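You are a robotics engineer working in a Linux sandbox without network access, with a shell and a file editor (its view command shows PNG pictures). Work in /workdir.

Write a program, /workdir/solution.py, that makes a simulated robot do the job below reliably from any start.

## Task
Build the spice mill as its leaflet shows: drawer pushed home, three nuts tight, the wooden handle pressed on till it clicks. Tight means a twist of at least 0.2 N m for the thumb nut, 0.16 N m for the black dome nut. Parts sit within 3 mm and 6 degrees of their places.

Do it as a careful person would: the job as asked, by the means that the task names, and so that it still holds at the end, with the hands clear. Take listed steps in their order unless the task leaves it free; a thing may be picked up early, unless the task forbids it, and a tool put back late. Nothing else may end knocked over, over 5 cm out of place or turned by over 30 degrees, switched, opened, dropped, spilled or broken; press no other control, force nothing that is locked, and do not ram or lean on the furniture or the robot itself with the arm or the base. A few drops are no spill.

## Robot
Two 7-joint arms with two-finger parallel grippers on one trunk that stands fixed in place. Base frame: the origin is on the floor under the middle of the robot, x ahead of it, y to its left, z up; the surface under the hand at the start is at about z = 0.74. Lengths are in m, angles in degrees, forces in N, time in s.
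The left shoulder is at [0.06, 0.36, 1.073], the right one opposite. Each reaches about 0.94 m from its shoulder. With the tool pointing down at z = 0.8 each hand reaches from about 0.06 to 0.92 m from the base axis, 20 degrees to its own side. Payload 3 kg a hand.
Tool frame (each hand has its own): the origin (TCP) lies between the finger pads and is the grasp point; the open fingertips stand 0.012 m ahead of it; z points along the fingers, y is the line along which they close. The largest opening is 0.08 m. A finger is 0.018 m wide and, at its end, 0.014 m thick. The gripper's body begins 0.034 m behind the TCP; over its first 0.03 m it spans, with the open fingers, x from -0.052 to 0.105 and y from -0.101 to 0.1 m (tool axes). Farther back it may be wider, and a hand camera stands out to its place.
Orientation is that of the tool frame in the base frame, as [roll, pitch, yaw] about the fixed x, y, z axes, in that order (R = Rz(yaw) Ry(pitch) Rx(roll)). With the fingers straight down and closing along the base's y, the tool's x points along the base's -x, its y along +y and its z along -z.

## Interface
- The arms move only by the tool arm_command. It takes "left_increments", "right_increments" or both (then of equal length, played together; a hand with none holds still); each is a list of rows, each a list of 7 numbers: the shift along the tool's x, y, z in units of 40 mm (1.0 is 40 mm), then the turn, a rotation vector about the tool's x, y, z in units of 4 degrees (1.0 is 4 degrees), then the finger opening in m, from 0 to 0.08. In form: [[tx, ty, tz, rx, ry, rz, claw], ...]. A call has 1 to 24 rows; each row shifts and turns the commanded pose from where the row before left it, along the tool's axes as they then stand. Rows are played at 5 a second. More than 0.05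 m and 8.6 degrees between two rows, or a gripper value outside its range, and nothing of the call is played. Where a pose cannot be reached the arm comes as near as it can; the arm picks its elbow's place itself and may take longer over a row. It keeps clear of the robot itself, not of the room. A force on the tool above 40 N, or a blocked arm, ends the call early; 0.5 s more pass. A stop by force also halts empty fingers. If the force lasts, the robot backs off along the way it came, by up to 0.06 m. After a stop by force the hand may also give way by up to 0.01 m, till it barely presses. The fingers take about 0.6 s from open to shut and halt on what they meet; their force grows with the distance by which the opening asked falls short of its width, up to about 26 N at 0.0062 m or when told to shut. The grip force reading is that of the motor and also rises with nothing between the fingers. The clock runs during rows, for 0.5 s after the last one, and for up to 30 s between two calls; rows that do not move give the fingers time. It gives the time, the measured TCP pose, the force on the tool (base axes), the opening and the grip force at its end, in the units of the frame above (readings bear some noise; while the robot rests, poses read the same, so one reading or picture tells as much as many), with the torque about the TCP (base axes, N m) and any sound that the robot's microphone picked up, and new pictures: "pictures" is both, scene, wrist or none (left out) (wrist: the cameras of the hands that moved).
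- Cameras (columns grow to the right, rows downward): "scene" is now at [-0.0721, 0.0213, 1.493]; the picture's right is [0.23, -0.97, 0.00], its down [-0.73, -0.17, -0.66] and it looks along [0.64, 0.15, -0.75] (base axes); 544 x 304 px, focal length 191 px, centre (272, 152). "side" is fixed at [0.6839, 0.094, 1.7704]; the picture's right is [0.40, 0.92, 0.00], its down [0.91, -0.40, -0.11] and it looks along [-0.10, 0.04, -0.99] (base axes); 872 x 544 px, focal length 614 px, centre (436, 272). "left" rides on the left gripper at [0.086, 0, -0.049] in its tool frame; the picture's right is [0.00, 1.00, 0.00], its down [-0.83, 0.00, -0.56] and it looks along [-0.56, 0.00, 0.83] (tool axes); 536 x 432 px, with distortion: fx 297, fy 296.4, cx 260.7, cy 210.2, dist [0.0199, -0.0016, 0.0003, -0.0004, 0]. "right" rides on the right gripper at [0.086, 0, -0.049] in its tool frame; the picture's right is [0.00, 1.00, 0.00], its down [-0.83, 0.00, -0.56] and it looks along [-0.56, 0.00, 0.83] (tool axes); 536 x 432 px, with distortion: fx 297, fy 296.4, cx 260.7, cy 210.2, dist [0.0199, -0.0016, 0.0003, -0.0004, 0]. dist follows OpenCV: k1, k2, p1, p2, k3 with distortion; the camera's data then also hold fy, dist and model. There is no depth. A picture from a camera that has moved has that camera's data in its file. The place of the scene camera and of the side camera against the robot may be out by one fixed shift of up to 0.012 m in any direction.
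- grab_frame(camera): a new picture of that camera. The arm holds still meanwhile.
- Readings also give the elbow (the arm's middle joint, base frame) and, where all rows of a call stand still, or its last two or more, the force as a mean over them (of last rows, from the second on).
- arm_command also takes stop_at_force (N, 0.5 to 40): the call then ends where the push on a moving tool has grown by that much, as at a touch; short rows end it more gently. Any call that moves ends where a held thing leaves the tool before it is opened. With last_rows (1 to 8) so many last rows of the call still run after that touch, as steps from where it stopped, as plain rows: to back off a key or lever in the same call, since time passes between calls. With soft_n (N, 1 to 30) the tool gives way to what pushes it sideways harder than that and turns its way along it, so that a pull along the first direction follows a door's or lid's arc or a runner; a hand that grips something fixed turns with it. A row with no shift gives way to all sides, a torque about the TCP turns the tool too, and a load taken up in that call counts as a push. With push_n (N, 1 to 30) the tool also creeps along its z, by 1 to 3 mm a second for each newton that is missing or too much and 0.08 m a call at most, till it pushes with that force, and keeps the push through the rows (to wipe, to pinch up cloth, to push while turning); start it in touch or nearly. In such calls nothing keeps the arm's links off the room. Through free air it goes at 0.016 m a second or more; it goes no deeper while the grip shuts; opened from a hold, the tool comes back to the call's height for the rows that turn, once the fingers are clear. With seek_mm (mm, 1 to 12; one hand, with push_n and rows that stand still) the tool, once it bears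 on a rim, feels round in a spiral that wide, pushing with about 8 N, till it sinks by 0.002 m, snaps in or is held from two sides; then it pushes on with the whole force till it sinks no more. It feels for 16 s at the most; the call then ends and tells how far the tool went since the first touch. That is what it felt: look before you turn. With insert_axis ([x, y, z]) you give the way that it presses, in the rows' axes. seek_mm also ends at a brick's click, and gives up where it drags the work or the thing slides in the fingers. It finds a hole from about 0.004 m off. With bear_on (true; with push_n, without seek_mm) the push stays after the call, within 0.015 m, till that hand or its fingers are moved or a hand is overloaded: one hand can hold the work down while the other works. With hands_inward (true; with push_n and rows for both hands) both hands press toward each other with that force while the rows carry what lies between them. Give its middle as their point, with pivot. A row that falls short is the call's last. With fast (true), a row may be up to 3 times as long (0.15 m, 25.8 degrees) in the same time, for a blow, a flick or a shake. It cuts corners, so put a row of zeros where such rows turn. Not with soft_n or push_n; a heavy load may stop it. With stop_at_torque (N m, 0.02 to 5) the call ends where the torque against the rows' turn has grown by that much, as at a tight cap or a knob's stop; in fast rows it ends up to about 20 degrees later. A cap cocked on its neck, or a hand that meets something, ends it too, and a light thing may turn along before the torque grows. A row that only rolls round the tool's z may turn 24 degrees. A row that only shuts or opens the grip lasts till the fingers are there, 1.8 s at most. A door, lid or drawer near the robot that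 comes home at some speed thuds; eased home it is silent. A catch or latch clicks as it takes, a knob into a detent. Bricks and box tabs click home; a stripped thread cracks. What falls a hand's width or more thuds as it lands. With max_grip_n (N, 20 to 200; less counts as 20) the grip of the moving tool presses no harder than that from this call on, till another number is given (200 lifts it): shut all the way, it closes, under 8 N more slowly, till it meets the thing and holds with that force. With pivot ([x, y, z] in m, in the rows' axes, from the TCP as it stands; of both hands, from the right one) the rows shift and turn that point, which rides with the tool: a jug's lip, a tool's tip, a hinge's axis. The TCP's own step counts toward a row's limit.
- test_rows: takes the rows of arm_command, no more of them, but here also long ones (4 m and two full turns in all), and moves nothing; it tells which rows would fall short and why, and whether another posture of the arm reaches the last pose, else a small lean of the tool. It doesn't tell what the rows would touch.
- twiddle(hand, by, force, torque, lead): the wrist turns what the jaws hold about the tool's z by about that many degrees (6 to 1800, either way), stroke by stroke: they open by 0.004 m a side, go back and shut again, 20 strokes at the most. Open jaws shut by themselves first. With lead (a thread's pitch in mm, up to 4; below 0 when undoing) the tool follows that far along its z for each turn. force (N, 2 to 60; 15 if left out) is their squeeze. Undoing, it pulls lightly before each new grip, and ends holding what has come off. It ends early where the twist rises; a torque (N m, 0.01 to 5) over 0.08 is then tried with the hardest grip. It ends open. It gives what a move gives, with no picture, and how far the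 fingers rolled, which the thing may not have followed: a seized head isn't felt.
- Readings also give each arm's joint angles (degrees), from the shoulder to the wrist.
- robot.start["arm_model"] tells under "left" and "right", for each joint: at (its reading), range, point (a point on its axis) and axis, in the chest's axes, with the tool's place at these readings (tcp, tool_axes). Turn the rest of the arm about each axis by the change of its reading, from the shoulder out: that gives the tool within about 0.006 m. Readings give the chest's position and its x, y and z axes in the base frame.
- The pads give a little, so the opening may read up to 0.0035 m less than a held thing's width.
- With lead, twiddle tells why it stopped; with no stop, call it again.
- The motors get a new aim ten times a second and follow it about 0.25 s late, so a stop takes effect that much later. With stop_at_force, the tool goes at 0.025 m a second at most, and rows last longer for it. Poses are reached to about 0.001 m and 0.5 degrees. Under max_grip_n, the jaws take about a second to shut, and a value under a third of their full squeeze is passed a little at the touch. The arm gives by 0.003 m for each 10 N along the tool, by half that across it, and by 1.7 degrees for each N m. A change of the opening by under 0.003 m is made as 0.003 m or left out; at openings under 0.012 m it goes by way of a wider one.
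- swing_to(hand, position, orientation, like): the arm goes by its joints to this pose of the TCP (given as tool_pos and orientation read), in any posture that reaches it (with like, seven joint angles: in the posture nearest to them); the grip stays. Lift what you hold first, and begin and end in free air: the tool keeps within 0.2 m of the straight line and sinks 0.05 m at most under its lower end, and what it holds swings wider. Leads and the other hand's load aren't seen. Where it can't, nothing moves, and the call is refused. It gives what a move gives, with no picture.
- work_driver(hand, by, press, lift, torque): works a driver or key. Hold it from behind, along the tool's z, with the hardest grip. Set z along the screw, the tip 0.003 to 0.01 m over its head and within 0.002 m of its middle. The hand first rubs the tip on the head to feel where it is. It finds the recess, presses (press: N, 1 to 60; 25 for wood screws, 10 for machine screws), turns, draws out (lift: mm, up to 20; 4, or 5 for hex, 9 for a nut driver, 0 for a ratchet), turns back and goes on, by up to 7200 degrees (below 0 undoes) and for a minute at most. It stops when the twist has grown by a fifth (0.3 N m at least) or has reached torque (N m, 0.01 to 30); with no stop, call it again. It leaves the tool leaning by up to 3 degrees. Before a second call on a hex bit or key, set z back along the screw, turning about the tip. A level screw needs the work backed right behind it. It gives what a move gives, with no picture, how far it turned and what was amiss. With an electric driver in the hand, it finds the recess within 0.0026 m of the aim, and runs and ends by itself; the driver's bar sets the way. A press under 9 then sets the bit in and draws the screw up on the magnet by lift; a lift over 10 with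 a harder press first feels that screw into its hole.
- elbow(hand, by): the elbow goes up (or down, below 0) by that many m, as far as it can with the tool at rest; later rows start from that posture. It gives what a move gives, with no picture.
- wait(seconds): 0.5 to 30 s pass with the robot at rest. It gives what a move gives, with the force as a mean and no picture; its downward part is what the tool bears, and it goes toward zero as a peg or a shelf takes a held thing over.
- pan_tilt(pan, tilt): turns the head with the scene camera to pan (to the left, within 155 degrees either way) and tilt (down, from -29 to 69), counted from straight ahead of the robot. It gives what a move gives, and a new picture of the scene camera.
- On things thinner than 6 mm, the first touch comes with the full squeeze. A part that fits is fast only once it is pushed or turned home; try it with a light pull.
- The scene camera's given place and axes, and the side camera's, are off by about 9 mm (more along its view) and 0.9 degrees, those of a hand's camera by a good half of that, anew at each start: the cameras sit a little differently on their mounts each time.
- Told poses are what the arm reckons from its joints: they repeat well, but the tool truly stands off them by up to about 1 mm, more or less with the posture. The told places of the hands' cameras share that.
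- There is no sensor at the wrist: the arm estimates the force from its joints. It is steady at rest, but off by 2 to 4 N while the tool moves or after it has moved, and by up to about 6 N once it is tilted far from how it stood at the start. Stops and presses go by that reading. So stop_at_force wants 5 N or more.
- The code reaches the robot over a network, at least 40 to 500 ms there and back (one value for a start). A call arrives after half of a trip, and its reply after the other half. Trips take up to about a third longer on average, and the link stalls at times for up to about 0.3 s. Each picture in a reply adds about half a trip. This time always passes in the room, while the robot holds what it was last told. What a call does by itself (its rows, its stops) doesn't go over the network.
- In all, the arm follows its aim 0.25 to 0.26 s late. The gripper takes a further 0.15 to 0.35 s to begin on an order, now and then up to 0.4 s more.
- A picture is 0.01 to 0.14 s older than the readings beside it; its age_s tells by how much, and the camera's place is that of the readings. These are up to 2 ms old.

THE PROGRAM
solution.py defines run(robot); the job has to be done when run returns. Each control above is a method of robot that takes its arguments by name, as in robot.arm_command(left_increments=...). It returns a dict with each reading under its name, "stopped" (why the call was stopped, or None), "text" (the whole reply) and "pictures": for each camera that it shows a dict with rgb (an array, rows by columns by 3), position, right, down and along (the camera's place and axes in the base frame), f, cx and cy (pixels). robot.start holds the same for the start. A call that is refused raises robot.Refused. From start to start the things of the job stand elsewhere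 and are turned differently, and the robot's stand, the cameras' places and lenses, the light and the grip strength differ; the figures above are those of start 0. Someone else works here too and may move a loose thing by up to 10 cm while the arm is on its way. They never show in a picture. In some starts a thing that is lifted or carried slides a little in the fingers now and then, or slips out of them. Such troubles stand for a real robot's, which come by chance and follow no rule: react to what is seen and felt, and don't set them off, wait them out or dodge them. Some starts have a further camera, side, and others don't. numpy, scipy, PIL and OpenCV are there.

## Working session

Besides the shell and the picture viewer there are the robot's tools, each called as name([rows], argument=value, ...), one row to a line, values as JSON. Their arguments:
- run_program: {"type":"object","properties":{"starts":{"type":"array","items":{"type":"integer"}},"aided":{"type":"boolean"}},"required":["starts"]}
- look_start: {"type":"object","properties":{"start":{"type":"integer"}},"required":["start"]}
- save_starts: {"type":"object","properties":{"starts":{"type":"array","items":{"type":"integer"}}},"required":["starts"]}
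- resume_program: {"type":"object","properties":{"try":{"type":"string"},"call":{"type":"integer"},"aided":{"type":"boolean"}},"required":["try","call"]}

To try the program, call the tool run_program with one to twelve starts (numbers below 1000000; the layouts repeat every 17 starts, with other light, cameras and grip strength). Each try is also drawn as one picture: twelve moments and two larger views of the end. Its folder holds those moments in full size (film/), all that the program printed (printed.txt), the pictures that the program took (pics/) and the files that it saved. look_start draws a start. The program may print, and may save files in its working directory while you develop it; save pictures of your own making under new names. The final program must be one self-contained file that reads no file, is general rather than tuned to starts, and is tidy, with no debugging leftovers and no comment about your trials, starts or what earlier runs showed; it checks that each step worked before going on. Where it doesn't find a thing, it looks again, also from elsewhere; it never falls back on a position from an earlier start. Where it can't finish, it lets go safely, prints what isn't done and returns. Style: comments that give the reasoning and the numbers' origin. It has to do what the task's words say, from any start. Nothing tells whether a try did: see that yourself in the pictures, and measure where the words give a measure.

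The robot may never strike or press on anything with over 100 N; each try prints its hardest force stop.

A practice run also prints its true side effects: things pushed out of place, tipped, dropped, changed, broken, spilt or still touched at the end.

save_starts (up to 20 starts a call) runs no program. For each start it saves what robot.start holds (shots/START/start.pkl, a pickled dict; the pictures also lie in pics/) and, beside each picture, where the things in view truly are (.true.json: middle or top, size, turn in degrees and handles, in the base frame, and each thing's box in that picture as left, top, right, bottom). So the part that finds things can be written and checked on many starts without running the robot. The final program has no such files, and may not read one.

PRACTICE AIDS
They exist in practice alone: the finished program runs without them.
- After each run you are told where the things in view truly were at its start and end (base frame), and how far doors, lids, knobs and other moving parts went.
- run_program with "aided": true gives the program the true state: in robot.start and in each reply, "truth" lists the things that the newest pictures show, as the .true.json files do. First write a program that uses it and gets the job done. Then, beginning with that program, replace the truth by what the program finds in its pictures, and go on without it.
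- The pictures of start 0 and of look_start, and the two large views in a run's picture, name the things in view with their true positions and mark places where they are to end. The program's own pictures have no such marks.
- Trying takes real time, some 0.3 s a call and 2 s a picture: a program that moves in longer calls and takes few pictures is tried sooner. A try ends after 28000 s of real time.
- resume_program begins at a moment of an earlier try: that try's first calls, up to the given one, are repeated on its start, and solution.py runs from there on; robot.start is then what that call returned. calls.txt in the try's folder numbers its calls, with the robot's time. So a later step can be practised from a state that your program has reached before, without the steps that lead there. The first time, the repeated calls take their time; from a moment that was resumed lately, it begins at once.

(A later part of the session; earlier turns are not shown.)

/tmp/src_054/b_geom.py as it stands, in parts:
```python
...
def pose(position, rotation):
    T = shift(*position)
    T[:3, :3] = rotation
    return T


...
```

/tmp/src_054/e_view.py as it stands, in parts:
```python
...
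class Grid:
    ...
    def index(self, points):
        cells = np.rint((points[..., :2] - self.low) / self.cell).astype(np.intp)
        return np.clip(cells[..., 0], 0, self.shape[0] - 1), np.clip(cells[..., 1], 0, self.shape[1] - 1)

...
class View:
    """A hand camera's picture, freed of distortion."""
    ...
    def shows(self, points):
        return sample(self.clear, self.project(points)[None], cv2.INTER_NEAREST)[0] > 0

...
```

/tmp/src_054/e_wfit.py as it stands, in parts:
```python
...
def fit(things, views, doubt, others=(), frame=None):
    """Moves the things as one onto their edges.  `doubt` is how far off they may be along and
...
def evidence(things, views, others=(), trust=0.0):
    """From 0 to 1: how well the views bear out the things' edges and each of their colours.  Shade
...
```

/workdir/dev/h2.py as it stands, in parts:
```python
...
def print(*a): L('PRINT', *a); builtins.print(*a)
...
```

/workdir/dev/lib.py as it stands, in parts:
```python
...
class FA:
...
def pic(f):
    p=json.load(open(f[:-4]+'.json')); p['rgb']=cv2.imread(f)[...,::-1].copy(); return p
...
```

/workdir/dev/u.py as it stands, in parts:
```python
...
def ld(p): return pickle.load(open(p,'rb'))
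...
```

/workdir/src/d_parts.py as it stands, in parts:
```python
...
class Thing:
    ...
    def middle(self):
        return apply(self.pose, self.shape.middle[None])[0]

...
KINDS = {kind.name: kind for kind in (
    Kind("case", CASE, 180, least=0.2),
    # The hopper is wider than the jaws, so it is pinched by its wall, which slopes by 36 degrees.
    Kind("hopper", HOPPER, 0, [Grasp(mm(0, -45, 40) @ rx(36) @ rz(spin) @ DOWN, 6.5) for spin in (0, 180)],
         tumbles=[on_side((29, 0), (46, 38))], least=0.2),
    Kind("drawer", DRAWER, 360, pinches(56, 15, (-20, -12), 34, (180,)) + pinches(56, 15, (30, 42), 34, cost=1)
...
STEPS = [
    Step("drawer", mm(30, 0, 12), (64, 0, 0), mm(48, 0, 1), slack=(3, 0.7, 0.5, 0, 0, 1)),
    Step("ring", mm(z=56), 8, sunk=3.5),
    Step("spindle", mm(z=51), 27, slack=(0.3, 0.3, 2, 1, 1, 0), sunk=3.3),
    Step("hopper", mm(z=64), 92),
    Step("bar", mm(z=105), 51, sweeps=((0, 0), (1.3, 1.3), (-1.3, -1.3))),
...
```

```bash
cd /workdir; cat src/f_arm.py; cat src/e_xfind.py
```

```text
# ---------------------------------------------------------------------------
# The arms.  Link lengths and joint ranges are those of robot.start["arm_model"].
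# ---------------------------------------------------------------------------

UPPER_ARM = np.array([0.0825, 0, 0.316])
FOREARM = np.array([-0.0825, 0, 0.384])
WRIST, HAND = 0.088, 0.207
JOINT_RANGE = np.array([[-164, 164], [-99, 99], [-164, 164], [6, 174], [-164, 164], [-33, 179], [-209, 119]])

# Balls (x, y, z, radius in mm) that cover the right arm's links, by the frame they ride on.  The left arm is its mirror image.
BALLS = {
    0: [(0, 0, 130, 65), (0, 0, 210, 65)],
    1: [(-82, 0, -60, 65), (0, -55, 0, 62), (0, 55, 0, 62)],
    2: [(-82, 0, 90, 62), (-82, 0, 170, 62)],
    3: [(0, 55, -160, 48), (0, 85, -110, 35), (0, 90, -60, 38), (0, 80, 0, 55)],
    4: [(0, 0, 0, 58), (-88, 0, -25, 55), (-88, 0, 25, 52)],
    5: [(0, 0, -135, 50), (0, -58, -120, 36), (0, 58, -120, 36)],
}
HAND_BALLS = np.array([(0, -55, -65, 55), (0, 55, -65, 55), (80, 0, -50, 35), (0, 0, -10, 35)]) * MM
COMPASS = unit(np.array([d for d in product((-1, 0, 1), (-1, 0, 1), (-1, 0)) if any(d)]))

# The gripper, from the task's figures and the hand cameras' view of the fingers.
PALM = Shape([Box((-28, 28), (-102, 102), (-100, -34)), Box((-52, -28), (-22, 22), (-100, -45)),
              Box((28, 68), (-12, 12), (-62, -34)), Box((68, 107), (-18, 18), (-72, -32))], step=6)
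PALM_POINTS = np.vstack([PALM.skin[:, :3], PALM.edges[::2, :3]])
FINGER = [((-9, 9), (0, 14), (-6, 12)), ((-10, 10), (7, 21), (-15, -6)),
          ((-10, 10), (12, 27), (-24, -15)), ((-10, 10), (18, 33), (-34, -24))]


@lru_cache(None)
def fingers(opening):
    """The shape of both fingers at an opening in whole mm."""
    return Shape([Box(x, sorted(side * (opening / 2 + np.array(y))), z)
                  for x, y, z in FINGER for side in (-1, 1)], step=5)


def finger_points(opening):
    return fingers(round(opening / MM)).edges[:, :3]


def placed(balls, frame):
    centres = apply(frame, balls[:, :3])
    return np.concatenate([centres, np.broadcast_to(balls[:, 3:], centres[..., :1].shape)], -1)


class Arm:
    def __init__(self, robot, side):
        self.robot, self.side, self.reading = robot, side, robot.start
        self.outward = 1 if side == "left" else -1
        # The left arm counts its odd joints the other way round.
        self.signs = np.where(np.arange(7) % 2, 1, -self.outward)
        self.tool, self.claw = self.read_tool, min(self.opening, 0.08)
        self.shoulder = np.zeros(3)
        self.shoulder = self.tool[:3, 3] - self.frames(self.joints)[-1][:3, 3]
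        self.park = shift(0.3, 0.36 * self.outward, 1.15) @ DOWN
        self.park_joints = min(self.postures(self.park), key=self.strain)
        self.mount, self.cast = np.eye(4), None   # the camera's true place against its told one, and its colour cast
        self.cameras = []                         # its told places against the tool's
        self.load = self.grasp = None             # the thing held, and how
        self.exit = None                          # the opening and the pose by which to leave a tight place
        self.heard = False

    @property
    def read_tool(self):
        rotation = Rotation.from_euler("xyz", self.reading[self.side + "_orientation"], degrees=True)
        return pose(self.reading[self.side + "_tool_pos"], rotation.as_matrix())

    @property
    def joints(self):
        return np.array(self.reading[self.side + "_joint angles"])

    @property
    def opening(self):
        return self.reading[self.side + "_gripper_width"]

    def frames(self, joints):
        """Upper arm, elbow before and after its joint, wrist likewise, and tool."""
        q = joints * self.signs
        frames = [shift(*self.shoulder) @ rz(q[..., 0]) @ ry(q[..., 1])]
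        frames.append(frames[-1] @ rz(q[..., 2]) @ shift(*UPPER_ARM))
        frames.append(frames[-1] @ ry(q[..., 3]))
        frames.append(frames[-1] @ shift(*FOREARM) @ rz(q[..., 4]))
        frames.append(frames[-1] @ ry(q[..., 5]))
        frames.append(frames[-1] @ shift(-WRIST) @ rz(q[..., 6]) @ shift(z=HAND))
        return frames

    def balls(self, joints):
        frames = self.frames(joints)
        return np.concatenate([placed(np.array(balls) * MM * [1, -self.outward, 1, 1], frames[k])
                               for k, balls in BALLS.items()], -2)

    def bulk(self, joints):
        return np.concatenate([self.balls(joints), placed(HAND_BALLS, self.frames(joints)[-1])], -2)

    def postures(self, tool):
        """All postures that reach a pose, in closed form for each angle of the last joint."""
        q7 = np.arange(*JOINT_RANGE[6], 2.0) * self.signs[6]
        wrist = tool @ shift(z=-HAND) @ rz(-q7) @ shift(WRIST)
        reach = np.einsum("nji,nj->ni", wrist[:, :3, :3], wrist[:, :3, 3] - self.shoulder)
        a, b = norm(UPPER_ARM), norm(FOREARM)
        with np.errstate(invalid="ignore"):
            q4 = np.degrees(np.arccos(((reach ** 2).sum(1) - a * a - b * b) / (2 * a * b))
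                            + np.arctan2(*UPPER_ARM[::2]) - np.arctan2(*FOREARM[::2]))
            along = (ry(-q4)[:, :3, :3] @ UPPER_ARM + FOREARM)[:, 2]
            half = np.degrees(np.arccos(along / np.hypot(reach[:, 0], reach[:, 2])))
        found = []
        for bend, flip in product((1, -1), repeat=2):
            q6 = np.degrees(np.arctan2(-reach[:, 0], reach[:, 2])) + bend * half
            x, y, _ = np.einsum("nij,nj->in", ry(q6)[:, :3, :3], reach)
            q5 = 180 - np.degrees(np.arctan2(y, x))
            R = wrist @ ry(-q6) @ rz(-q5) @ ry(-q4)
            q123 = np.degrees([np.arctan2(flip * R[:, 1, 2], flip * R[:, 0, 2]),
                               flip * np.arccos(np.clip(R[:, 2, 2], -1, 1)),
                               np.arctan2(flip * R[:, 2, 1], -flip * R[:, 2, 0])])
            found.append(np.c_[q123.T, q4, q5, q6, q7] * self.signs)
        middle = JOINT_RANGE.mean(1)
        q = middle + wrap(np.vstack(found) - middle)
        # Rows need some play at each joint; at 26 degrees the elbow is straight.
        return q[(self.play(q) > 6).all(1) & (q[:, 3] > 42)]

    def follow(self, joints, tool):
        """For each of these postures the nearest that reaches the pose; NaN where none is near."""
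        postures = np.vstack([self.postures(tool), np.full(7, 1e3)])
        nearest = postures[norm(joints[..., None, :] - postures, axis=-1).argmin(-1)]
        return np.where(np.abs(nearest - joints).max(-1, keepdims=True) < 60, nearest, np.nan)

    @staticmethod
    def play(joints):
        return np.minimum(joints - JOINT_RANGE[:, 0], JOINT_RANGE[:, 1] - joints)

    def strain(self, joints):
        """Small for an upright elbow that is well bent, and joints far from their ends."""
        ease = ((joints[..., [0, 2, 4]] / [90, 45, 140]) ** 2).sum(-1)
        cramp = (np.maximum(0, 1 - self.play(joints) / 25) ** 2).sum(-1)
        return ease + 2 * cramp + np.maximum(0, (70 - joints[..., 3]) / 20) ** 2

    def call(self, control, **arguments):
        try:
            self.reading = getattr(self.robot, control)(**arguments)
        except self.robot.Refused as refusal:
            raise Refusal(f"the {self.side} arm refused: {refusal}") from None
        self.tool = self.read_tool
        self.heard |= any(word in str(self.reading.get("heard")) for word in ("snap", "click"))
        if self.load and (self.opening < self.grasp.width / 2 or "left the tool" in str(self.reading["stopped"])):
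            name, self.load = self.load.name, None
            raise Trouble(f"the {name} slipped out of the fingers")
        return self.reading["stopped"]

    def swing(self, joints, tool, halvings=2):
        """swing_to has its own idea of what is clear; where it finds no way, it is led along this one by halves."""
        angles = Rotation.from_matrix(tool[:3, :3]).as_euler("xyz", degrees=True)
        try:
            if self.call("swing_to", hand=self.side, position=tool[:3, 3].tolist(), orientation=angles.tolist(), like=joints.tolist()):
                raise Trouble(f"the {self.side} arm's swing ended early: {self.reading['stopped']}")
        except Refusal:
            if not halvings:
                raise
            middle = (self.joints + joints) / 2
            self.swing(middle, self.frames(middle)[-1], halvings - 1)
            self.swing(joints, tool, halvings - 1)

    def carry(self, joints, tool):
        """The same swing in stages of 4 cm.  In one go it reaches 0.6 m/s, and a part that slips is flung among the others."""
        track = self.frames(np.linspace(self.joints, joints, 20))[-1][:, :3, 3]
        for stage in np.linspace(self.joints, joints, 2 + int(norm(np.diff(track, axis=0), axis=1).sum() / 0.04))[1:-1]:
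            with suppress(Refusal):
                self.swing(stage, self.frames(stage)[-1], 0)
        self.swing(joints, tool)

    def rows(self, poses, **options):
        """Plays the steps from pose to pose; returns why they stopped, if they did."""
        steps = [inv(a) @ b for a, b in zip(poses, poses[1:])]
        rows = [[*(s[:3, 3] / 0.04).tolist(), *(np.degrees(rotvec(s)) / 4).tolist(), self.claw] for s in steps]
        for first in range(0, len(rows), 24):
            if self.call("arm_command", **{self.side + "_increments": rows[first:first + 24]}, **options):
                return self.reading["stopped"]
        if apart(self.tool, poses[-1]) < 1.5 * MM:   # steps are truer than the reading, which is noisy
            self.tool = poses[-1]
        return None

    def line(self, goal, step=12 * MM, **options):
        return self.rows([self.tool, *steps_to(self.tool, goal, step), goal], **options)

    def move(self, goal, step=12 * MM):
        """A straight move through free air."""
        if self.line(goal, step) or apart(self.tool, goal) > 8 * MM:
            raise Trouble(f"the {self.side} arm fell short of its aim: {self.reading['stopped']}")

    def feel(self, goal, step=2 * MM, force=6):
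        """A slow move that ends at a touch; returns how far short of the goal it ended."""
        self.line(goal, step, stop_at_force=force)
        return apart(self.tool, goal)

    def grip(self, opening):
        if abs(opening - self.claw) > MM or abs(opening - self.opening) > 3 * MM:
            self.claw = float(np.clip(opening, 0, 0.08))
            self.rows([self.tool] * 2)
        return self.opening

    def leave(self):
        """Backs out of a tight place, letting go of all but a load."""
        if self.exit:
            (opening, goal), self.exit = self.exit, None
            if not self.load:
                self.grip(opening)
            self.move(goal)

    def look(self):
        """A picture.  The camera's told place is steadier than the tool's, so it gives the tool's too."""
        view = View(self.robot.grab_frame(camera=self.side)["pictures"][self.side], self)
        offset = inv(self.read_tool @ CAMERA) @ view.told
        self.cameras.append(np.r_[offset[:3, 3], rotvec(offset)])
        self.tool = view.told @ inv(CAMERA @ twist(np.mean(self.cameras, 0)))
        return view
# ---------------------------------------------------------------------------
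# Finding.  The views are laid over each other on level planes; a thing's edges
# and colours coincide only on the plane at their own height.
# ---------------------------------------------------------------------------

def remembered(method):
    """Keeps a method's results for as long as its object lives."""
    @wraps(method)
    def recall(self, *key):
        memory = vars(self).setdefault(method.__name__ + "_memory", {})
        if key not in memory:
            memory[key] = method(self, *key)
        return memory[key]
    return recall


def some(rows, number):
    return np.random.default_rng(0).permutation(rows)[:number]


def disc(radius):
    return (np.hypot(*np.ogrid[-int(radius):int(radius) + 1, -int(radius):int(radius) + 1]) <= radius).astype(np.uint8)


def heights(things, grid):
    """How far the things rise above the table in each cell."""
    top = np.zeros(grid.shape, np.float32)
    for thing in things:
        points = apply(thing.pose, thing.shape.dust)
        np.maximum.at(top, grid.index(points), (points[:, 2] - TABLE).astype(np.float32))
    return top


def overlap(a, b, depth=2 * MM):
    """Whether two things cannot both be where they are thought to be."""
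    if norm(a.middle - b.middle) > a.shape.radius + b.shape.radius:
        return False
    small, large = sorted((a, b), key=lambda thing: thing.shape.radius)
    points = apply(inv(large.pose) @ small.pose, small.shape.skin[:, :3])
    return (large.shape.distance(points, MM) < -depth).mean() > 0.05


def nearest_views(views, thing, number=5):
    views = [view for view in views if view.shows(thing.middle[None])[0]]
    return sorted(views, key=lambda view: norm(view.eye - thing.middle))[:number]


def swivelled(thing):
    """From above, the heading of a small part on its side or of a leaning spindle does not show: so all are tried."""
    hub, tilt = apply(thing.pose, np.array([[0, 0, 12 * MM]]))[0], tilt_of(thing.pose)
    hides = not thing.kind.period and 20 < tilt < 160 and (tilt < 45 or thing.shape.radius < 0.025)
    return [Thing(thing.kind, shift(*hub) @ rz(turn) @ shift(*-hub) @ thing.pose) for turn in range(0, 360, 24 if hides else 360)]


def template(kind, rest):
    """What shows of a part from above: its edges, its colours, a ring of table round it, and a narrow halo at half its height."""
    thing, eye = Thing(kind, rest), np.array([0, 0, 5.0])
    edges, (skin, colours) = edges_toward(thing, eye), skin_toward(thing, eye)
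    edges = edges[(np.abs(unit(edges[:, 3:])[:, 2]) < 0.5) & ~hidden(edges[:, :3], eye, [thing])]
    skin = np.c_[skin, colours][~hidden(skin, eye, [thing])]
    ring = np.mgrid[-0.1:0.1:4 * MM, -0.1:0.1:4 * MM, :1].reshape(3, -1).T
    gap = norm(ring[:, None, :2] - apply(rest, kind.shape.skin[:, :3])[:, :2], axis=2).min(1)
    return (some(edges, 80), np.vstack([some(skin[skin[:, 3] == n], 24) for n in set(colours)]),
            some(ring[(gap > 7 * MM) & (gap < 16 * MM)], 32), some(ring[(gap > 5 * MM) & (gap < 9 * MM)], 32) + [0, 0, thing.middle[2]])


class Finder:
    LEVEL, WAYS, RIM = 4 * MM, 8, 56   # between planes; edge directions; cells round the grid

    def __init__(self, views, rests, table):
        self.views, self.rests, self.grid = views, rests, Grid((0.2, -0.4), (1, 0.7), 2 * MM)
        self.open = cv2.erode(np.uint8(table), disc(4))[GRID.index(self.grid.points(*np.indices(self.grid.shape)))]
        self.bare = self.total([view.bare for view in views], 0) > 0.25 * self.count(0)

    @remembered
    def marks(self, view, feature):
        """Where a view shows a material, or an edge whose normal has a certain direction on the table."""
        if feature in COLOURS:
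            marks = likeness(view.colour, *COLOURS[feature])
        else:
            angle = 2 * np.radians(yaw_of(view.pose) - feature * 180 / self.WAYS)
            marks = np.clip(view.ridges @ np.float32([np.cos(angle), np.sin(angle)]), 0, 1)
        return (255 * marks * view.clear).astype(np.uint8)

    def total(self, pictures, level):
        return sum(view.from_above(picture, self.grid, TABLE + level * self.LEVEL).astype(np.float32)
                   for view, picture in zip(self.views, pictures))

    @remembered
    def count(self, level):
        return self.total([view.clear for view in self.views], level) + 0.5

    @remembered
    def layer(self, level, feature):
        mean = self.total([self.marks(view, feature) for view in self.views], level) / self.count(level)
        return np.pad(mean.astype(np.uint8), self.RIM)

    def agreement(self, points, features, layer):
        """For each cell, the mean of the features at these points round it."""
        rows, columns = self.grid.shape
        total = np.zeros(self.grid.shape, np.uint16)
        cells = np.rint(points / [self.grid.cell, self.grid.cell, self.LEVEL]).astype(int) + [self.RIM, self.RIM, 0]
        for (i, j, level), feature in zip(cells, features):
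            total += layer(level, feature)[i:i + rows, j:j + columns]
        return total.astype(np.float32) / (255 * len(points))

    def guesses(self, kind, rest, covered):
        """The likeliest poses of a part in one way of lying, each with its merit and the bareness round it."""
        edges, skin, ring, halo = template(kind, rest)
        bare = np.pad(255 * np.uint16(self.bare | cv2.dilate(covered, disc(7))), self.RIM)
        period = 360 if 1 < tilt_of(rest) < 179 else kind.period or 1
        best, best_yaw, best_alone = np.zeros((3, *self.grid.shape), np.float32)
        for yaw in np.arange(0, period, np.degrees(4 * MM / kind.shape.radius)):
            T, ways = rz(yaw), np.degrees(np.arctan2(edges[:, 4], edges[:, 3])) + yaw + 90
            # What looks like a part on the leaflet, the wall or another thing has no bare table
            # round it, and its colour goes on beyond its outline.
            alone = np.clip(3 * self.agreement(apply(T, ring), ring, lambda *_: bare) - 1.25, 0.1, 1)
            alone *= np.clip(1.5 - 2.3 * self.agreement(apply(T, halo), [kind.shape.matt[0].colour] * len(halo), self.layer), 0.1, 1)
            merit = (alone * self.agreement(apply(T, edges[:, :3]), np.rint(ways * self.WAYS / 180) % self.WAYS, self.layer)
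                     * self.agreement(apply(T, skin[:, :3]), [list(COLOURS)[int(n)] for n in skin[:, 3]], self.layer))
            better = merit > best
            best[better], best_yaw[better], best_alone[better] = merit[better], yaw, alone[better]
        best[cv2.dilate(covered, disc(2)) > 0] = 0
        if any(rest is T for T in kind.tumbles):   # the leaflet's margin looks much like a spindle on its side
            best *= self.open
        for _ in range(16):
            i, j = np.unravel_index(np.argmax(best), best.shape)
            yield best[i, j], best_alone[i, j], Thing(kind, shift(*self.grid.points(i, j)) @ rz(best_yaw[i, j]) @ rest)
            cv2.circle(best, (int(j), int(i)), 6, 0, -1)

    def find(self, kind, taken):
        """The candidate that the views bear out best and that is none of the things taken, or None."""
        covered, rests = np.uint8(heights(taken, self.grid) > 0), self.rests(kind)
        ranked = [(rank, *guess) for rest in rests for rank, guess in enumerate(self.guesses(kind, rest, covered))]
        merits = sorted((merit for _, merit, _, _ in ranked), reverse=True)[:24]
        # Merits do not compare well between the ways of lying, so the best two of each way get a closer look in any case.
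        guesses = [max(((alone * evidence([thing], nearest_views(self.views, thing, 3), taken), alone, thing)
                        for thing in swivelled(guess)), key=lambda guess: guess[0])
                   for rank, merit, alone, guess in ranked
                   if (rank < 2 or merit >= max(merits[-1], 0.4 * merits[0])) and not any(overlap(guess, other, 4 * MM) for other in taken)]
        best, found = kind.least, None
        for _, alone, thing in sorted(guesses, key=lambda guess: -guess[0])[:3 + len(rests)]:
            views = nearest_views(self.views, thing)
            fit([thing], views, thing.doubt, taken)
            merit = alone * evidence([thing], views, taken)
            if merit > best and not any(overlap(thing, other) for other in taken):
                best, found = merit, thing
        return found
```

```bash
cd /workdir; cat src/e_wfit.py; cat dev/short.sh dev/emb.py; tail -40 runs/055_start107/log.txt | cut -c1-200
```

```text
# ---------------------------------------------------------------------------
# Measuring: a thing's pose is changed until its edges lie on the pictures'.
# ---------------------------------------------------------------------------

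def hidden(points, eye, things):
    """Which of the points the things hide from the eye."""
    covered = np.zeros(len(points), bool)
    for thing in things:
        p, e = np.split(apply(inv(thing.pose), np.vstack([points, eye])), [-1])
        way = unit(e - p) + 1e-9
        a, b = (thing.shape.low - p) / way, (thing.shape.high - p) / way
        enter, leave = np.maximum(np.minimum(a, b).max(1), 0.8 * MM), np.maximum(a, b).min(1)
        k = (enter < leave) & ~covered
        if k.any():
            depth = enter[k, None] + (leave - enter)[k, None] * np.linspace(0, 1, 32) ** 1.5
            covered[k] = (thing.shape.distance(p[k, None] + depth[..., None] * way[k, None], 0.1 * MM) < -0.03 * MM).any(1)
    return covered


def edges_toward(thing, eye):
    """The thing's sharp edges and the rims of its curved faces: points, and steps along them."""
    curved = thing.shape.curved
    sight = unit(apply(inv(thing.pose), eye[None]) - curved[:, :3])
    along = np.cross(sight, curved[:, 3:])
    rim = np.abs((sight * curved[:, 3:]).sum(1)) < np.radians(3) * norm(along, axis=1)
    rows = np.vstack([thing.shape.edges, np.c_[curved[rim, :3], unit(along[rim])]])
    return np.c_[apply(thing.pose, rows[:, :3]), rows[:, 3:] @ thing.pose[:3, :3].T * thing.shape.step]


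def skin_toward(thing, eye):
    """Points of the faces that are turned to the eye, and their colours' numbers."""
    skin = thing.shape.skin
    points = apply(thing.pose, skin[:, :3])
    facing = (unit(eye - points) * (skin[:, 3:6] @ thing.pose[:3, :3].T)).sum(1) > 0.4
    facing &= skin[:, 6] < len(COLOURS)
    return points[facing], skin[facing, 6].astype(int)


class Outline:
    """The edges of some things that a view should show."""

    def __init__(self, things, view, others):
        rows = np.vstack([edges_toward(thing, view.eye) for thing in things])
        rows = rows[view.shows(rows[:, :3])]
        rows = rows[~hidden(rows[:, :3], view.eye, [*things, *others])]
        along = view.project(rows[:, :3] + rows[:, 3:]) - view.project(rows[:, :3])
        self.view, self.points, self.normals = view, rows[:, :3], unit(along[:, ::-1] * [1, -1])
        self.spacing = norm(along, axis=1)
        self.weights = np.minimum(self.spacing, 4)   # the pixels that each point stands for

    def strength(self, pixels, k=slice(None)):
        return (sample(self.view.ridges, pixels, cv2.INTER_CUBIC) * doubled(self.normals[k])).sum(-1)

    def support(self, changes):
        """The length of edge in the picture that each change of pose would explain."""
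        every = 1 + len(self.points) // 150
        k = slice(None, None, every)
        pixels, now, normals = self.view.project(apply(changes, self.points[k])), self.view.project(self.points[k]), self.normals[k]
        # Edges that run side by side must not all claim one strong edge of the picture.
        across, along = (np.abs(((now - now[:, None]) * way[:, None]).sum(-1)) for way in (normals, normals[:, ::-1] * [1, -1]))
        i, j = np.nonzero((np.abs(normals @ normals.T) > 0.97) & (along < every * self.spacing[k] / 2) & (across > 3) & (across < 30))
        crowd = 1 + (np.abs(((pixels[:, j] - pixels[:, i]) * normals[i]).sum(-1)) < 2) @ np.eye(len(now), dtype=np.float32)[i]
        return every * (np.clip(self.strength(pixels, k), 0, 1) / crowd) @ self.weights[k]

    def offsets(self, pixels, reach):
        """How far along each normal the picture's edge lies, and how clear it is."""
        steps = np.arange(-reach, reach + 0.1, 0.25)[:, None]
        strength = self.strength(pixels + steps[..., None] * self.normals)
        best = np.argmax(strength * np.exp(-0.5 * (steps / reach) ** 2), 0)
        peak = np.take_along_axis(strength, best[None], 0)[0]
        return steps[best, 0], np.clip(peak - 0.15, 0, 0.7) * (np.abs(steps[best, 0]) < reach)


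SCATTER = np.random.default_rng(0).normal(size=(7500, 6))


def fit(things, views, doubt, others=(), frame=None):
    """Moves the things as one onto their edges.  `doubt` is how far off they may be along and
    about the axes, in mm and degrees: those of `frame`, or else level ones through their middle."""
    frame = shift(*things[0].middle) if frame is None else frame
    scale = np.r_[np.multiply(doubt[:3], MM), np.radians(doubt[3:])]
    poses, x = [thing.pose for thing in things], np.zeros(6)

    def change(x):
        return frame @ twist(x * scale) @ inv(frame)

    def outlines():
        for thing, T in zip(things, poses):
            thing.pose = change(x) @ T
        return [each for each in (Outline(things, view, others) for view in views) if len(each.points)], inv(change(x))

    seen, undo = outlines()
    if not seen:
        return
    length = sum(each.weights.sum() for each in seen)
    # A single view is a close one, where a millimetre is many pixels: it needs the most trials.
    best, count = x[None], len(SCATTER) // len(views) ** 2
    for breadth in 1.6 if len(views) == 1 else 1, 0.4, 0.15:
        trials = np.vstack([best, np.resize(best, (count, 6)) + breadth * SCATTER[:count]])
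        merit = sum(each.support(change(trials) @ undo) for each in seen) / length - 0.004 * (trials ** 2).sum(1)
        best, count = trials[np.argsort(-merit)[:1 + count // 400]], max(300, count // 3)
    x = best[0]
    seen, undo = outlines()
    for reach in 3, 2.5, 2, 1.5, 1.5:
        normal, pull = np.eye(6), -x
        nudged = change(x + np.vstack([np.zeros(6), 0.01 * np.eye(6)])) @ undo
        for each in seen:
            pixels = each.view.project(apply(nudged, each.points))
            slopes = ((pixels[1:] - pixels[0]) * each.normals).sum(-1) / 0.01
            offset, clarity = each.offsets(pixels[0], reach)
            # About ten pixels of an edge make one measurement that is good to a pixel.
            weight = each.weights * clarity / 5 / (1 + (2 * offset / reach) ** 2)
            normal, pull = normal + slopes * weight @ slopes.T, pull + slopes * weight @ offset
        x = x + np.linalg.solve(normal, pull)
    for thing, T in zip(things, poses):
        thing.pose = change(x) @ T
    first = things[0]
    if tilt_of(first.pose) < 8 and first.middle[2] - first.shape.middle[2] < TABLE + 2.5 * MM and len(things) == 1:
        # What is all but flat on the table is flat.
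        first.pose = shift(*first.middle[:2], TABLE) @ rz(yaw_of(first.pose)) @ shift(*-first.shape.middle[:2])


CONVINCING = 0.2   # parts score 0.3 to 0.8; knots, shadows and print stay under this


def evidence(things, views, others=(), trust=0.0):
    """From 0 to 1: how well the views bear out the things' edges and each of their colours.  Shade
    falsifies colours from close by, so for what is expected some of that is taken on trust."""
    edge, length, alike, count = 0, 0, np.zeros(len(COLOURS)), np.zeros(len(COLOURS))
    for view in views:
        outline = Outline(things, view, others)
        edge, length = edge + outline.support(np.eye(4)[None])[0], length + outline.weights.sum()
        points, colours = map(np.concatenate, zip(*(skin_toward(thing, view.eye) for thing in things)))
        seen = view.shows(points) & ~hidden(points, view.eye, [*things, *others])
        means, spreads = np.array(list(COLOURS.values()))[colours[seen]].swapaxes(0, 1)
        np.add.at(alike, colours[seen], likeness(sample(view.colour, view.project(points[seen])[None])[0], means, spreads))
        np.add.at(count, colours[seen], 1)
    weight = np.minimum(count, 20 * len(views))   # a small knob tells as much as a long wall
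    return edge / (length + 30) * (trust + (1 - trust) * weight @ (alike / np.maximum(count, 1)) / (weight.sum() + 1))


END_WALL = np.array(list(product([72], (-38, -10, 10, 38), (18, 24, 30)))) * MM


def openness(end, views, others):
    """Votes that the case is open at the end to which this pose's x points.  The opening shows
    the grey floor between walnut walls; the closed end is as red in the middle as at its sides."""
    points, votes = apply(end, END_WALL), 0
    for view in views:
        facing = unit(view.eye - points.mean(0)) @ end[:3, 0]
        if facing > 0.33 and view.shows(points).all() and not hidden(points, view.eye, others).any():
            red = np.median(sample(blur(view.colour, 1), view.project(points)[None])[0, :, 1].reshape(4, 3), 1)
            votes += facing * np.sign(red[[0, 3]].mean() - red[1:3].mean() - 0.18)
    return votes
#!/bin/sh
# the unusual lines of a run's log
for d in /workdir/runs/$1*; do echo "## $(basename $d)"; awk '
/^==/ {step=$4; next}
/PRINT|REFUSED|case move|set down|survey missing \[.[a-z]|NO |Traceback/ {print step": "substr($0,1,150); next}
/feel short/ {if ($4>3) printf "%s:f%s ", step, $4; next}
/twiddle/ {if ($NF!="170.0") printf "tw%s ", $NF; next}
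/arm_command|swing_to/ {if ($0 !~ /torque/) print step": "substr($0,1,170); next}
/   crank / {last=$0}
END {print last}' $d/log.txt; done
# emb.py RUN STEP -> o_state.py (for resume_program)
import sys,glob,pickle,zlib,base64
d=glob.glob(f'/workdir/runs/{sys.argv[1]}*')[0]; b=open(f'{d}/state{sys.argv[2]}.pkl','rb').read(); n=pickle.loads(b)['n']
open('/workdir/dev/o_state.py','w').write(f"import zlib,base64\nSTATE=pickle.loads(zlib.decompress(base64.b64decode({base64.b64encode(zlib.compress(b))!r})))\nN0={n}\n")
print('resume at',n); print(*open(d+'/calls.txt').read().split('\n')[n-3:n+3],sep='\n')
  #497 took nut right lean 0 width 26.4 cost 0.5
   #505 measure casex7 1v edge 0.54 col 0.39 ok err [-0.2, 1.6, 0.3] yaw 0.5 tilt 0/0
   #505 in hand [1.3, 0.2, -0.8] [0.0, 0.0, 0.0] ev 0.22 err [-0.1, 1.9, 0.3] tilt 0/0
    #507 feel short 6.9
    #510 feel short 8.3
    #513 feel short 2.9
   #516 measure casex8 1v edge 0.59 col 0.41 ok err [-0.5, 1.5, -0.4] yaw 0.6 tilt 0/0
   #516 measure nutx1 1v edge 0.86 col 0.65 ok err [-0.4, 1.6, 0.2] tilt 0/0
   inspect nut [0.8, 0.3, 6.1]
   #518 measure casex8 1v edge 0.65 col 0.46 ok err [-0.7, 1.9, -0.1] yaw 0.5 tilt 0/0
   #518 measure nutx1 1v edge 0.71 col 0.78 ok err [-0.8, 1.9, -0.2] tilt 0/0
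   inspect nut [0.8, 0.0, 5.4]
    #520 feel short 1.5
    #522 twiddle right [-0.4, 0.6, -0.7] None  170.0
    #525 twiddle right [-0.1, -0.2, -0.9] None  170.0
    #528 twiddle right [0.3, 1.2, -0.8] None  170.0
    #531 twiddle right [-0.8, 0.6, -1.6] None  170.0
    #534 twiddle right [0.4, 0.4, -0.3] None  170.0
    #537 twiddle right [0.2, 1.7, -0.8] None  170.0
    #540 twiddle right [0.3, 0.2, -0.9] None  170.0
    #543 twiddle right [-0.5, 1.1, -1.5] None  170.0
    #546 twiddle right [-0.1, 0.0, -0.8] None  170.0
    #549 twiddle right [0.6, 1.9, -0.9] None  170.0
    #552 twiddle right [0.2, 1.1, -0.9] None  170.0
    #555 twiddle right [-0.1, 1.7, -0.3] None  170.0
    #558 twiddle right [0.1, 1.1, -1.5] the twist at the wrist rose to the torque asked for  135.0
    #561 twiddle right [1.1, -0.3, -0.3] the twist at the wrist rose to the torque asked for  1.0
   #564 measure casex8 1v edge 0.70 col 0.73 ok err [-0.8, 1.8, -0.2] yaw -0.3 tilt 0/0
   #564 measure nutx1 1v edge 0.65 col 0.81 ok err [-0.2, 2.1, -0.4] tilt 0/0
   inspect nut [0.4, 0.1, -0.7]
== #564 t=1254 washer
   #567 measure washerx1 1v edge 0.73 col 0.65 ok err [-0.9, 2.0, 0.0] tilt 0/0
  #571 took washer right lean 0 width 24.3 cost 1.6
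    #581 swing_to right [0.8, 2.2, -1.0] stopped (right hand): the held thing left the tool; the commanded pose is now the measured one  
PRINT Attempt 1 at the washer failed: the washer slipped out of the fingers.
   #629 measure casex8 5v edge 0.61 col 0.57 ok err [-1.2, 2.3, -0.2] yaw -0.2 tilt 0/0
  #629 survey missing ['washer', 'handle'] [ 0.463 -0.043] -60
== #629 t=1335 washer
PRINT Attempt 2 at the washer failed: no washer is in sight.
PRINT Not done: washer, collar, crank, dome, handle 630 calls, t=1357, cpu 1152
```

```bash
cd /workdir; cat dev/tv.py; cat dev/ed.py; cat dev/simall.sh; cat src/e_view.py | sed -n 1,110p; nproc
```

```text
import sys; sys.argv=sys.argv[:1]
exec(open('sim.py').read().replace("__name__=='__main__'","0"))
for s in (0,4,9,12):
    S=s; LAYOUT=layout(s); F=Fake(s); B=Dry(F); NUTS=[]; B.survey()
    for nut in B.loose('nut'):
        nut.pose=nut.pose@NUT_ON_HEAD; t=time.time()
        g=Arm.grip
        def grip(a,o):
            if o==0: F.hold[a.side]=.0256
            return g(a,o)
        Arm.grip=grip
        try: B.turn_over(nut); print(s,'ok',tilt_of(nut.pose).round(),F.log,round(time.time()-t))
        except Trouble as e: print(s,e,F.log)
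        Arm.grip=g; F.log=[]
import os
os.chdir('/workdir')
def _p(f): return f if os.path.exists(f) else f'src/{f}.py'
def sub(f,a,b,n=1):
    f=_p(f); s=open(f).read(); assert s.count(a)>=1,(f,a); open(f,'w').write(s.replace(a,b,n))
def cut(f,a,b,new):
    f=_p(f); s=open(f).read(); i=s.index(a); j=s.index(b,i) if b else len(s); open(f,'w').write(s[:i]+new+s[j:])
#!/bin/sh
cd /workdir/dev; export OMP_NUM_THREADS=1 OPENBLAS_NUM_THREADS=1; python sim.py 0 1 2 3 4 5 6 7 8 > /tmp/a.txt 2>&1 & python sim.py 9 10 11 12 13 14 15 16 > /tmp/b.txt 2>&1; wait; cat /tmp/a.txt /tmp/b.txt
# ---------------------------------------------------------------------------
# Pictures.
# ---------------------------------------------------------------------------

def blur(picture, sigma):
    return cv2.GaussianBlur(picture, (0, 0), sigma)


def sample(picture, pixels, method=cv2.INTER_LINEAR):
    if not pixels.size:
        return np.zeros(pixels.shape[:-1] + picture.shape[2:])
    return cv2.remap(picture, pixels.astype(np.float32), None, method)


def warp(picture, homography, shape, method=cv2.INTER_LINEAR):
    return cv2.warpPerspective(picture, homography, shape[::-1], flags=method | cv2.WARP_INVERSE_MAP)


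def likeness(colour, mean, spread):
    """From 0 to 1: how much a colour is that of a material rather than the table's."""
    own, table = (1 / (1 + (((colour - np.float32(m)) / np.float32(s)) ** 2).sum(-1) ** 2 / 25)
                  for m, s in ((mean, spread), BARE))
    return own * own / (own + table)


def doubled(normals):
    x, y = np.moveaxis(normals, -1, 0)
    return np.stack([x * x - y * y, 2 * x * y], -1)


CAMERA = mm(86, 0, -49) @ ry(-34.1) @ rz(90)   # in the tool's frame, as the task gives it
SURVEYED = (0.15, -0.6), (1.05, 0.75)   # corners of what the arms can reach and see


class Grid:
    """Square cells on the table, rows along x and columns along y."""

    def __init__(self, low, high, cell):
        self.low, self.cell = np.array(low, float), cell
        self.shape = tuple(int(n) for n in np.ceil((np.array(high) - low) / cell))

    def index(self, points):
        cells = np.rint((points[..., :2] - self.low) / self.cell).astype(np.intp)
        return np.clip(cells[..., 0], 0, self.shape[0] - 1), np.clip(cells[..., 1], 0, self.shape[1] - 1)

    def points(self, rows, columns, z=TABLE):
        return np.stack(np.broadcast_arrays(self.low[0] + rows * self.cell, self.low[1] + columns * self.cell, z), -1)


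class View:
    """A hand camera's picture, freed of distortion."""

    def __init__(self, picture, arm):
        axes = np.c_[picture["right"], picture["down"], picture["along"]]
        self.arm, self.told = arm, pose(picture["position"], Rotation.from_matrix(axes).as_matrix())
        # The told centre counts from the picture's corner, not from the first pixel's middle.
        self.lens = np.array([[picture["f"], 0, picture["cx"] - 0.5],
                              [0, picture.get("fy", picture["f"]), picture["cy"] - 0.5], [0, 0, 1]])
        rgb = np.ascontiguousarray(picture["rgb"], np.uint8)
        maps = cv2.initUndistortRectifyMap(self.lens, np.array(picture.get("dist", [0] * 5), float), None,
                                           self.lens, rgb.shape[1::-1], cv2.CV_32FC1)
        self.rgb = cv2.remap(rgb, *maps, cv2.INTER_CUBIC, borderMode=cv2.BORDER_REPLICATE)
        self.clear = cv2.remap(np.ones(rgb.shape[:2], np.uint8), *maps, cv2.INTER_NEAREST)
        for box in fingers(round(arm.opening / MM)).solids:
            corners = self.project(np.array(list(product(*zip(box.low, box.high)))), inv(CAMERA @ arm.mount))
            cv2.fillConvexPoly(self.clear, cv2.convexHull(np.rint(corners).astype(np.int32)), 0)
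        self.clear = cv2.erode(self.clear, np.ones((7, 7)), borderValue=0)

    @property
    def pose(self):
        return self.told @ self.arm.mount

    @property
    def eye(self):
        return self.pose[:3, 3]

    @property
    def log(self):
        """Logarithms of the brightness, of red to green and of blue to green."""
        r, g, b = np.log(cv2.split(blur(np.float32(self.rgb), 0.7) + 4))
        return np.dstack([(r + g + b) / 3, r - g, b - g])

    @cached_property
    def colour(self):
        """The same against the table's, which takes out exposure, colour cast and shade."""
        colour = self.log - np.float32([0, *self.arm.cast])
        wood = norm(colour[..., 1:], axis=2) < 0.07
        colour[..., 0] -= np.median(colour[..., 0][wood] if wood.mean() > 0.02 else colour[..., 0])
        # Shade is lit by the table, so it is the warmer the darker it is.
        return colour + colour[..., :1] * np.float32([0, 0.14, -0.17])

    @cached_property
    def bare(self):
        """Pixels that have about the table's colour, in light or shade.  Some planks are warmer; paper is cooler."""
        light, red, blue = cv2.split(blur(self.colour, 2))
        return self.clear & (light > -1.5) & (np.hypot(red - 0.012, 0.6 * blue + 0.015) < 0.075 + 0.05 * np.clip(-light, 0, 1))

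    @cached_property
    def ridges(self):
        """Edges as vectors of twice their normal's angle, about 1 long for faint and strong ones alike."""
        r, g, b = cv2.split(self.rgb / np.exp(np.float32([self.arm.cast[0], 0, self.arm.cast[1]])))
        light, xx, yy, xy = blur((r + g + b) / 3, 0.9), 0, 0, 0
        # Grain and shadows change the brightness alone, so a change of colour counts for more.
        for channel, least in (light, 0.015), (blur(r - g, 1.3), 0.003), (blur(b - g, 1.3), 0.005):
            dx, dy = (cv2.Sobel(channel, -1, a, 1 - a, scale=1 / 8) for a in (1, 0))
            noise = 2 * np.median(dx * dx + dy * dy) + (least * light) ** 2
            xx, yy, xy = xx + dx * dx / noise, yy + dy * dy / noise, xy + dx * dy / noise
        return np.dstack([xx - yy, 2 * xy]) / (1.5 * blur(xx + yy, 2) + 3)[..., None]

    @cached_property
2
```

```bash
cd /workdir; grep -l "views.pkl" dev/*.py; ls runs/054_start100 runs/054_start100/pics | head -30; f=$(grep -l "views.pkl" dev/*.py | grep -v h2.py | head -1); cat $f
```

```text
dev/h2.py
dev/hd.py
dev/ih.py
dev/o3.py
dev/st1.py
dev/w1.py
runs/054_start100:
calls.txt
film
film.png
log.txt
pics
printed.txt
solution.py
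state0.pkl
state1.pkl
state10.pkl
state11.pkl
state2.pkl
state3.pkl
state4.pkl
state5.pkl
state6.pkl
state7.pkl
state8.pkl
state9.pkl
trace.pkl
views.pkl

runs/054_start100/pics:
000_left.json
000_left.png
000_right.json
000_right.png
000_scene.json
000_scene.png
exec(open('lib.py').read())
import re
for d in sorted(glob.glob('/workdir/runs/04[4-9]_start*')):
    if not os.path.exists(d+'/views.pkl'): continue
    V=ld(d+'/views.pkl'); T={x[0]:x for x in ld(d+'/trace.pkl')}
    for k,e in enumerate(V):
        n,side,P,things,T0=e[:5]
        if len(things)==1 and things[0][0]=='handle' and things[0][1][2,3]>0.85 and V[k+1][3][0][0]=='crank' and V[k+1][0]==n:
            mill,crank=V[k-1],V[k+1]
            pin=lambda C:(C@mm(83.5,0,22))[:3,3]
            prior=[x for x in V[:k-1] if x[3][0][0]=='crank' and x[3][0][1][2,3]>.85][-1]
            hover=T[max(m for m in T if m<n)]; seq=[T[m] for m in sorted(T) if m>n]
            ok=next(x for x in seq if x[4][2]<hover[4][2]-0.024); tries=(ok[0]-n-2)//3
            sight=unit((pin(crank[3][0][1])-P[:3,3])*[1,1,0]); lat=np.cross([0,0,1],sight); f=lambda v:f'{v@sight*1e3:5.1f},{v@lat*1e3:5.1f}'
            mouth=things[0][1][:3,3]; mouth0=T0[:3,3]; moved=np.array(ok[4])-hover[4]; true=mouth+moved
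            print(d[-7:],side[0],prior[1][0],'tries',tries,'| top-true',f(pin(prior[3][0][1])-true),'| mill-true',f(pin(crank[4])-true),'| crank-true',f(pin(crank[3][0][1])-true),'| inhand',f(mouth-mouth0),'| elev',round(np.degrees(np.arcsin(unit(P[:3,3]-pin(crank[3][0][1]))[2]))),'az',round(np.degrees(np.arccos(sight@crank[3][0][1][:3,0]))))
```

```bash
cd /workdir; cat dev/lib.py; cat dev/ih.py | head -30; ls runs/054_start100/pics | wc -l; ls runs/054_start100/pics | sed -n '10,24p'
```

```text
import glob,json,time,sys,os,pickle
from u import ld,montage,truth,start,offset
for f in sorted(glob.glob('/workdir/src/*.py')):
    if os.path.basename(f)[0] in globals().get('ONLY','abcdefgh'): exec(compile(open(f).read(),f,'exec'))
RUNS={int(r.split('start')[1]):r for r in sorted(glob.glob('/workdir/runs/02[013]_*'))+open('/workdir/cache/runs.txt').read().split()}
class FA:
    def __init__(s,side): s.side=side; s.mount=np.eye(4); s.opening=.08; s.wood=np.zeros(3)
def pic(f):
    p=json.load(open(f[:-4]+'.json')); p['rgb']=cv2.imread(f)[...,::-1].copy(); return p
def survey(s,cal=True):
    out={}
    for h in('left','right'):
        a=FA(h); fn=f'/workdir/cache/mount_{s}_{h}.npy'
        if cal and os.path.exists(fn): a.mount=np.load(fn)
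        out[h]=(a,[View(pic(f),a) for f in sorted(glob.glob(RUNS[s]+f'/pics/*_{h}.png'))[1:12]])
        a.cast=np.median([v.log[::4,::4,1:] for v in out[h][1]],(0,1,2))
    return out
VERB=False
class Th:
    def __init__(s,name,shape,pose): s.name,s.shape,s.pose=name,shape,pose
SH={'mill case':CASE,'mill drawer':DRAWER,'grinding ring':RING,'mill spindle':SPINDLE,'copper hopper':HOPPER,'bridge bar':BAR,'nylon washer':WASHER,'steel collar':COLLAR,'red crank':CRANK,'thumb nut':NUT,'black dome nut':DOME,'wooden crank handle':HANDLE,'mill parts rest':REST,'spindle holder':HOLDER}
def truths(s):
    out=[]
    for t in truth(s):
        if t['name'] in SH:
            sh=SH[t['name']]; out.append(Th(t['name'],sh,shift(*t['centre'])@rz(t['yaw'])@shift(*-sh.middle))); out[-1].t=t
    return out
def overlay(v,things,others=(),size=300,gain=1.5):
    o=Outline(things,v,others)
    if len(o.points)<3: return np.zeros((size,size,3),np.uint8)
    uv=v.project(o.points); c=(uv.min(0)+uv.max(0))/2; S=size/(np.ptp(uv,axis=0).max()*1.1+14)
    M=np.array([[S,0,size/2-S*c[0]],[0,S,size/2-S*c[1]]]); im=np.clip(cv2.warpAffine(v.rgb,M,(size,size),flags=cv2.INTER_CUBIC)*gain,0,255).astype(np.uint8)
    for p in uv@M[:,:2].T+M[:,2]: cv2.circle(im,tuple(np.round(p*16).astype(int)),12,(0,255,255),-1,shift=4)
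    return im
def nearest(V,t,n=4):
    c=apply(t.pose,t.shape.middle[None]); return sorted([v for v in V if v.shows(c)[0]],key=lambda v:norm(v.eye-c[0]))[:n]
NM={'case':'mill case','drawer':'mill drawer','ring':'grinding ring','spindle':'mill spindle','hopper':'copper hopper','bar':'bridge bar','washer':'nylon washer','collar':'steel collar','crank':'red crank','nut':'thumb nut','dome':'black dome nut','handle':'wooden crank handle','rest':'mill parts rest','holder':'spindle holder'}
def off(s,t):
    d=[norm(np.array(x['centre'])-t.middle)*1e3 for x in truth(s) if x['name']==NM[t.name]]; return min(d) if d else -1
def found(s): return [Thing(KINDS[n],T) for n,T in ld(f'/workdir/cache/found{s}.pkl')]
# regression of the in-hand fits:  python ih.py build | python ih.py [kinds]
exec(open('/workdir/dev/w1.py').read().split("if __name__")[0]); import re
if sys.argv[1:]==['build']:
    out=[]
    for run in sorted(glob.glob('/workdir/runs/03[4-9]_*')+glob.glob('/workdir/runs/0[4-9]*')):
        if not os.path.exists(run+'/views.pkl') or not glob.glob(run+'/state*.pkl'): continue
        L={int(m[1]):(np.array(eval(m[2])),float(m[3])) for m in re.finditer(r'#(\d+) in hand .* err (\[.*?\]).* tilt \d+/(\d+)',open(run+'/log.txt').read())}
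        pics=[f for f in sorted(glob.glob(run+'/pics/*.png'),key=lambda f:int(os.path.basename(f).split('_')[0])) if not os.path.basename(f).startswith('000')]
        grabs=[int(l.split()[0]) for l in open(run+'/calls.txt') if 'grab_frame' in l]; st=ld(sorted(glob.glob(run+'/state*.pkl'))[0])
        for n,side,P,things,T0,x in ld(run+'/views.pkl'):
            if n in L and things[0][0]!='case' and not(things[0][0]=='crank' and 'handle' in dict(x['others'])):
                t=Thing(KINDS[things[0][0]],things[0][1])
                out.append((os.path.basename(run),n,pics[len(pics)-len(grabs)+grabs.index(n)],side,st['arms'][side=='right'][:3],x,t.name,T0,t.middle-L[n][0]*MM,L[n][1]))
    pickle.dump(out,open('/workdir/cache/inhand.pkl','wb')); print(len(out)); sys.exit()
def cases(kinds):
    for run,n,f,side,(mount,cast,cams),x,name,T0,mid,tilt in ld('/workdir/cache/inhand.pkl'):
        if kinds and name not in kinds: continue
        a=FA(side); a.mount,a.cast,a.opening=mount,cast,x['opening']; v=View(pic(f),a)
        yield run.replace('_start','s'),n,v,Thing(KINDS[name],T0),[Thing(KINDS[k],T) for k,T in x['others']],v.told@inv(CAMERA@twist(np.mean(cams,0))),mid,tilt
def infit(v,t,others,tool):
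    droop = 1.5 + norm(t.middle[:2] - tool[:2, 3]) / (25 * MM); fit([t],[v],(2,.3,2,.3,droop,.3),others,tool)
if os.path.exists('ih_new.py'): exec(open('ih_new.py').read())
if __name__=='__main__':
    E={}
    for run,n,v,t,others,tool,mid,tilt in cases(sys.argv[1:]):
        e0=(t.middle-mid)*1e3; infit(v,t,others,tool); e=(t.middle-mid)*1e3; d=tilt_of(t.pose)-tilt
        E.setdefault(t.name,[]).append((norm(e0[:2]),norm(e[:2]),abs(e0[2]),abs(e[2]),abs(d)))
        if norm(e[:2])>2.2 or abs(e[2])>2.5 or abs(d)>2.2: print(run,n,t.name,f'lean {tilt_of(tool@DOWN):.0f}',e0.round(1),e.round(1),f'tilt {tilt_of(t.pose):.0f}/{tilt:.0f}')
    for k,e in E.items(): print(k,len(e),'rms xy0 xy z0 z tilt',np.sqrt(np.mean(np.square(e),0)).round(2))
212
003_left.png
006_left.json
006_left.png
008_left.json
008_left.png
011_left.json
011_left.png
013_left.json
013_left.png
015_left.json
015_left.png
018_left.json
018_left.png
020_left.json
020_left.png
```

```bash
cd /workdir/dev; cat > seat.py <<'E'
exec(open('lib.py').read())
import collections
R=collections.defaultdict(list)
for run in sorted(glob.glob('/workdir/runs/054_*')+glob.glob('/workdir/runs/045_*')):
    if not os.path.exists(run+'/views.pkl'): continue
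    pics=[f for f in sorted(glob.glob(run+'/pics/*.png'),key=lambda f:int(os.path.basename(f).split('_')[0])) if not os.path.basename(f).startswith('000')]
    grabs=[int(l.split()[0]) for l in open(run+'/calls.txt') if 'grab_frame' in l]; st=ld(sorted(glob.glob(run+'/state*.pkl'))[0])
    V=ld(run+'/views.pkl')
    for k,(n,side,P,things,T0,x) in enumerate(V[:-1]):
        if things[0][0]!='case' or V[k+1][0]!=n or x['opening']<0.012: continue
        nx=V[k+1]
        if nx[3][0][0]!=things[-1][0] or len(things) in(1,2,13): continue
        a=FA(side); a.mount,a.cast=st['arms'][side=='right'][:2]; a.opening=x['opening']
        v=View(pic(pics[len(pics)-len(grabs)+grabs.index(n)]),a)
        mill=[Thing(KINDS[a],T) for a,T in things]
        for label,m in(('pos',mill[:-1]),('neg',mill)):
            step=STEPS[len(m)-1]
            base=[p for p in m if p.name==step.on][-1]
            t=Thing(step.kind,base.pose@step.leave) if not(label=='pos' and step.kind.name=='crank') else mill[-1]
            if not v.shows(t.middle[None])[0]: continue
            fit([t],[v],step.slack,m,t.pose)
            R[step.kind.name,label].append([evidence([t],[v],m,tr) for tr in(1,.5,0)])
for k in sorted(R):
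    a=np.array(R[k]); print(k,len(a),'min',a.min(0).round(2),'med',np.median(a,0).round(2),'max',a.max(0).round(2))
E
timeout 570 python seat.py
```

```text
Traceback (most recent call last):
  File "/workdir/dev/seat.py", line 7, in <module>
    grabs=[int(l.split()[0]) for l in open(run+'/calls.txt') if 'grab_frame' in l]; st=ld(sorted(glob.glob(run+'/state*.pkl'))[0])
                                                                                          ~~~~~~~~~~~~~~~~~~~~~~~~~~~~~~~~~~~~^^^
IndexError: list index out of range
```

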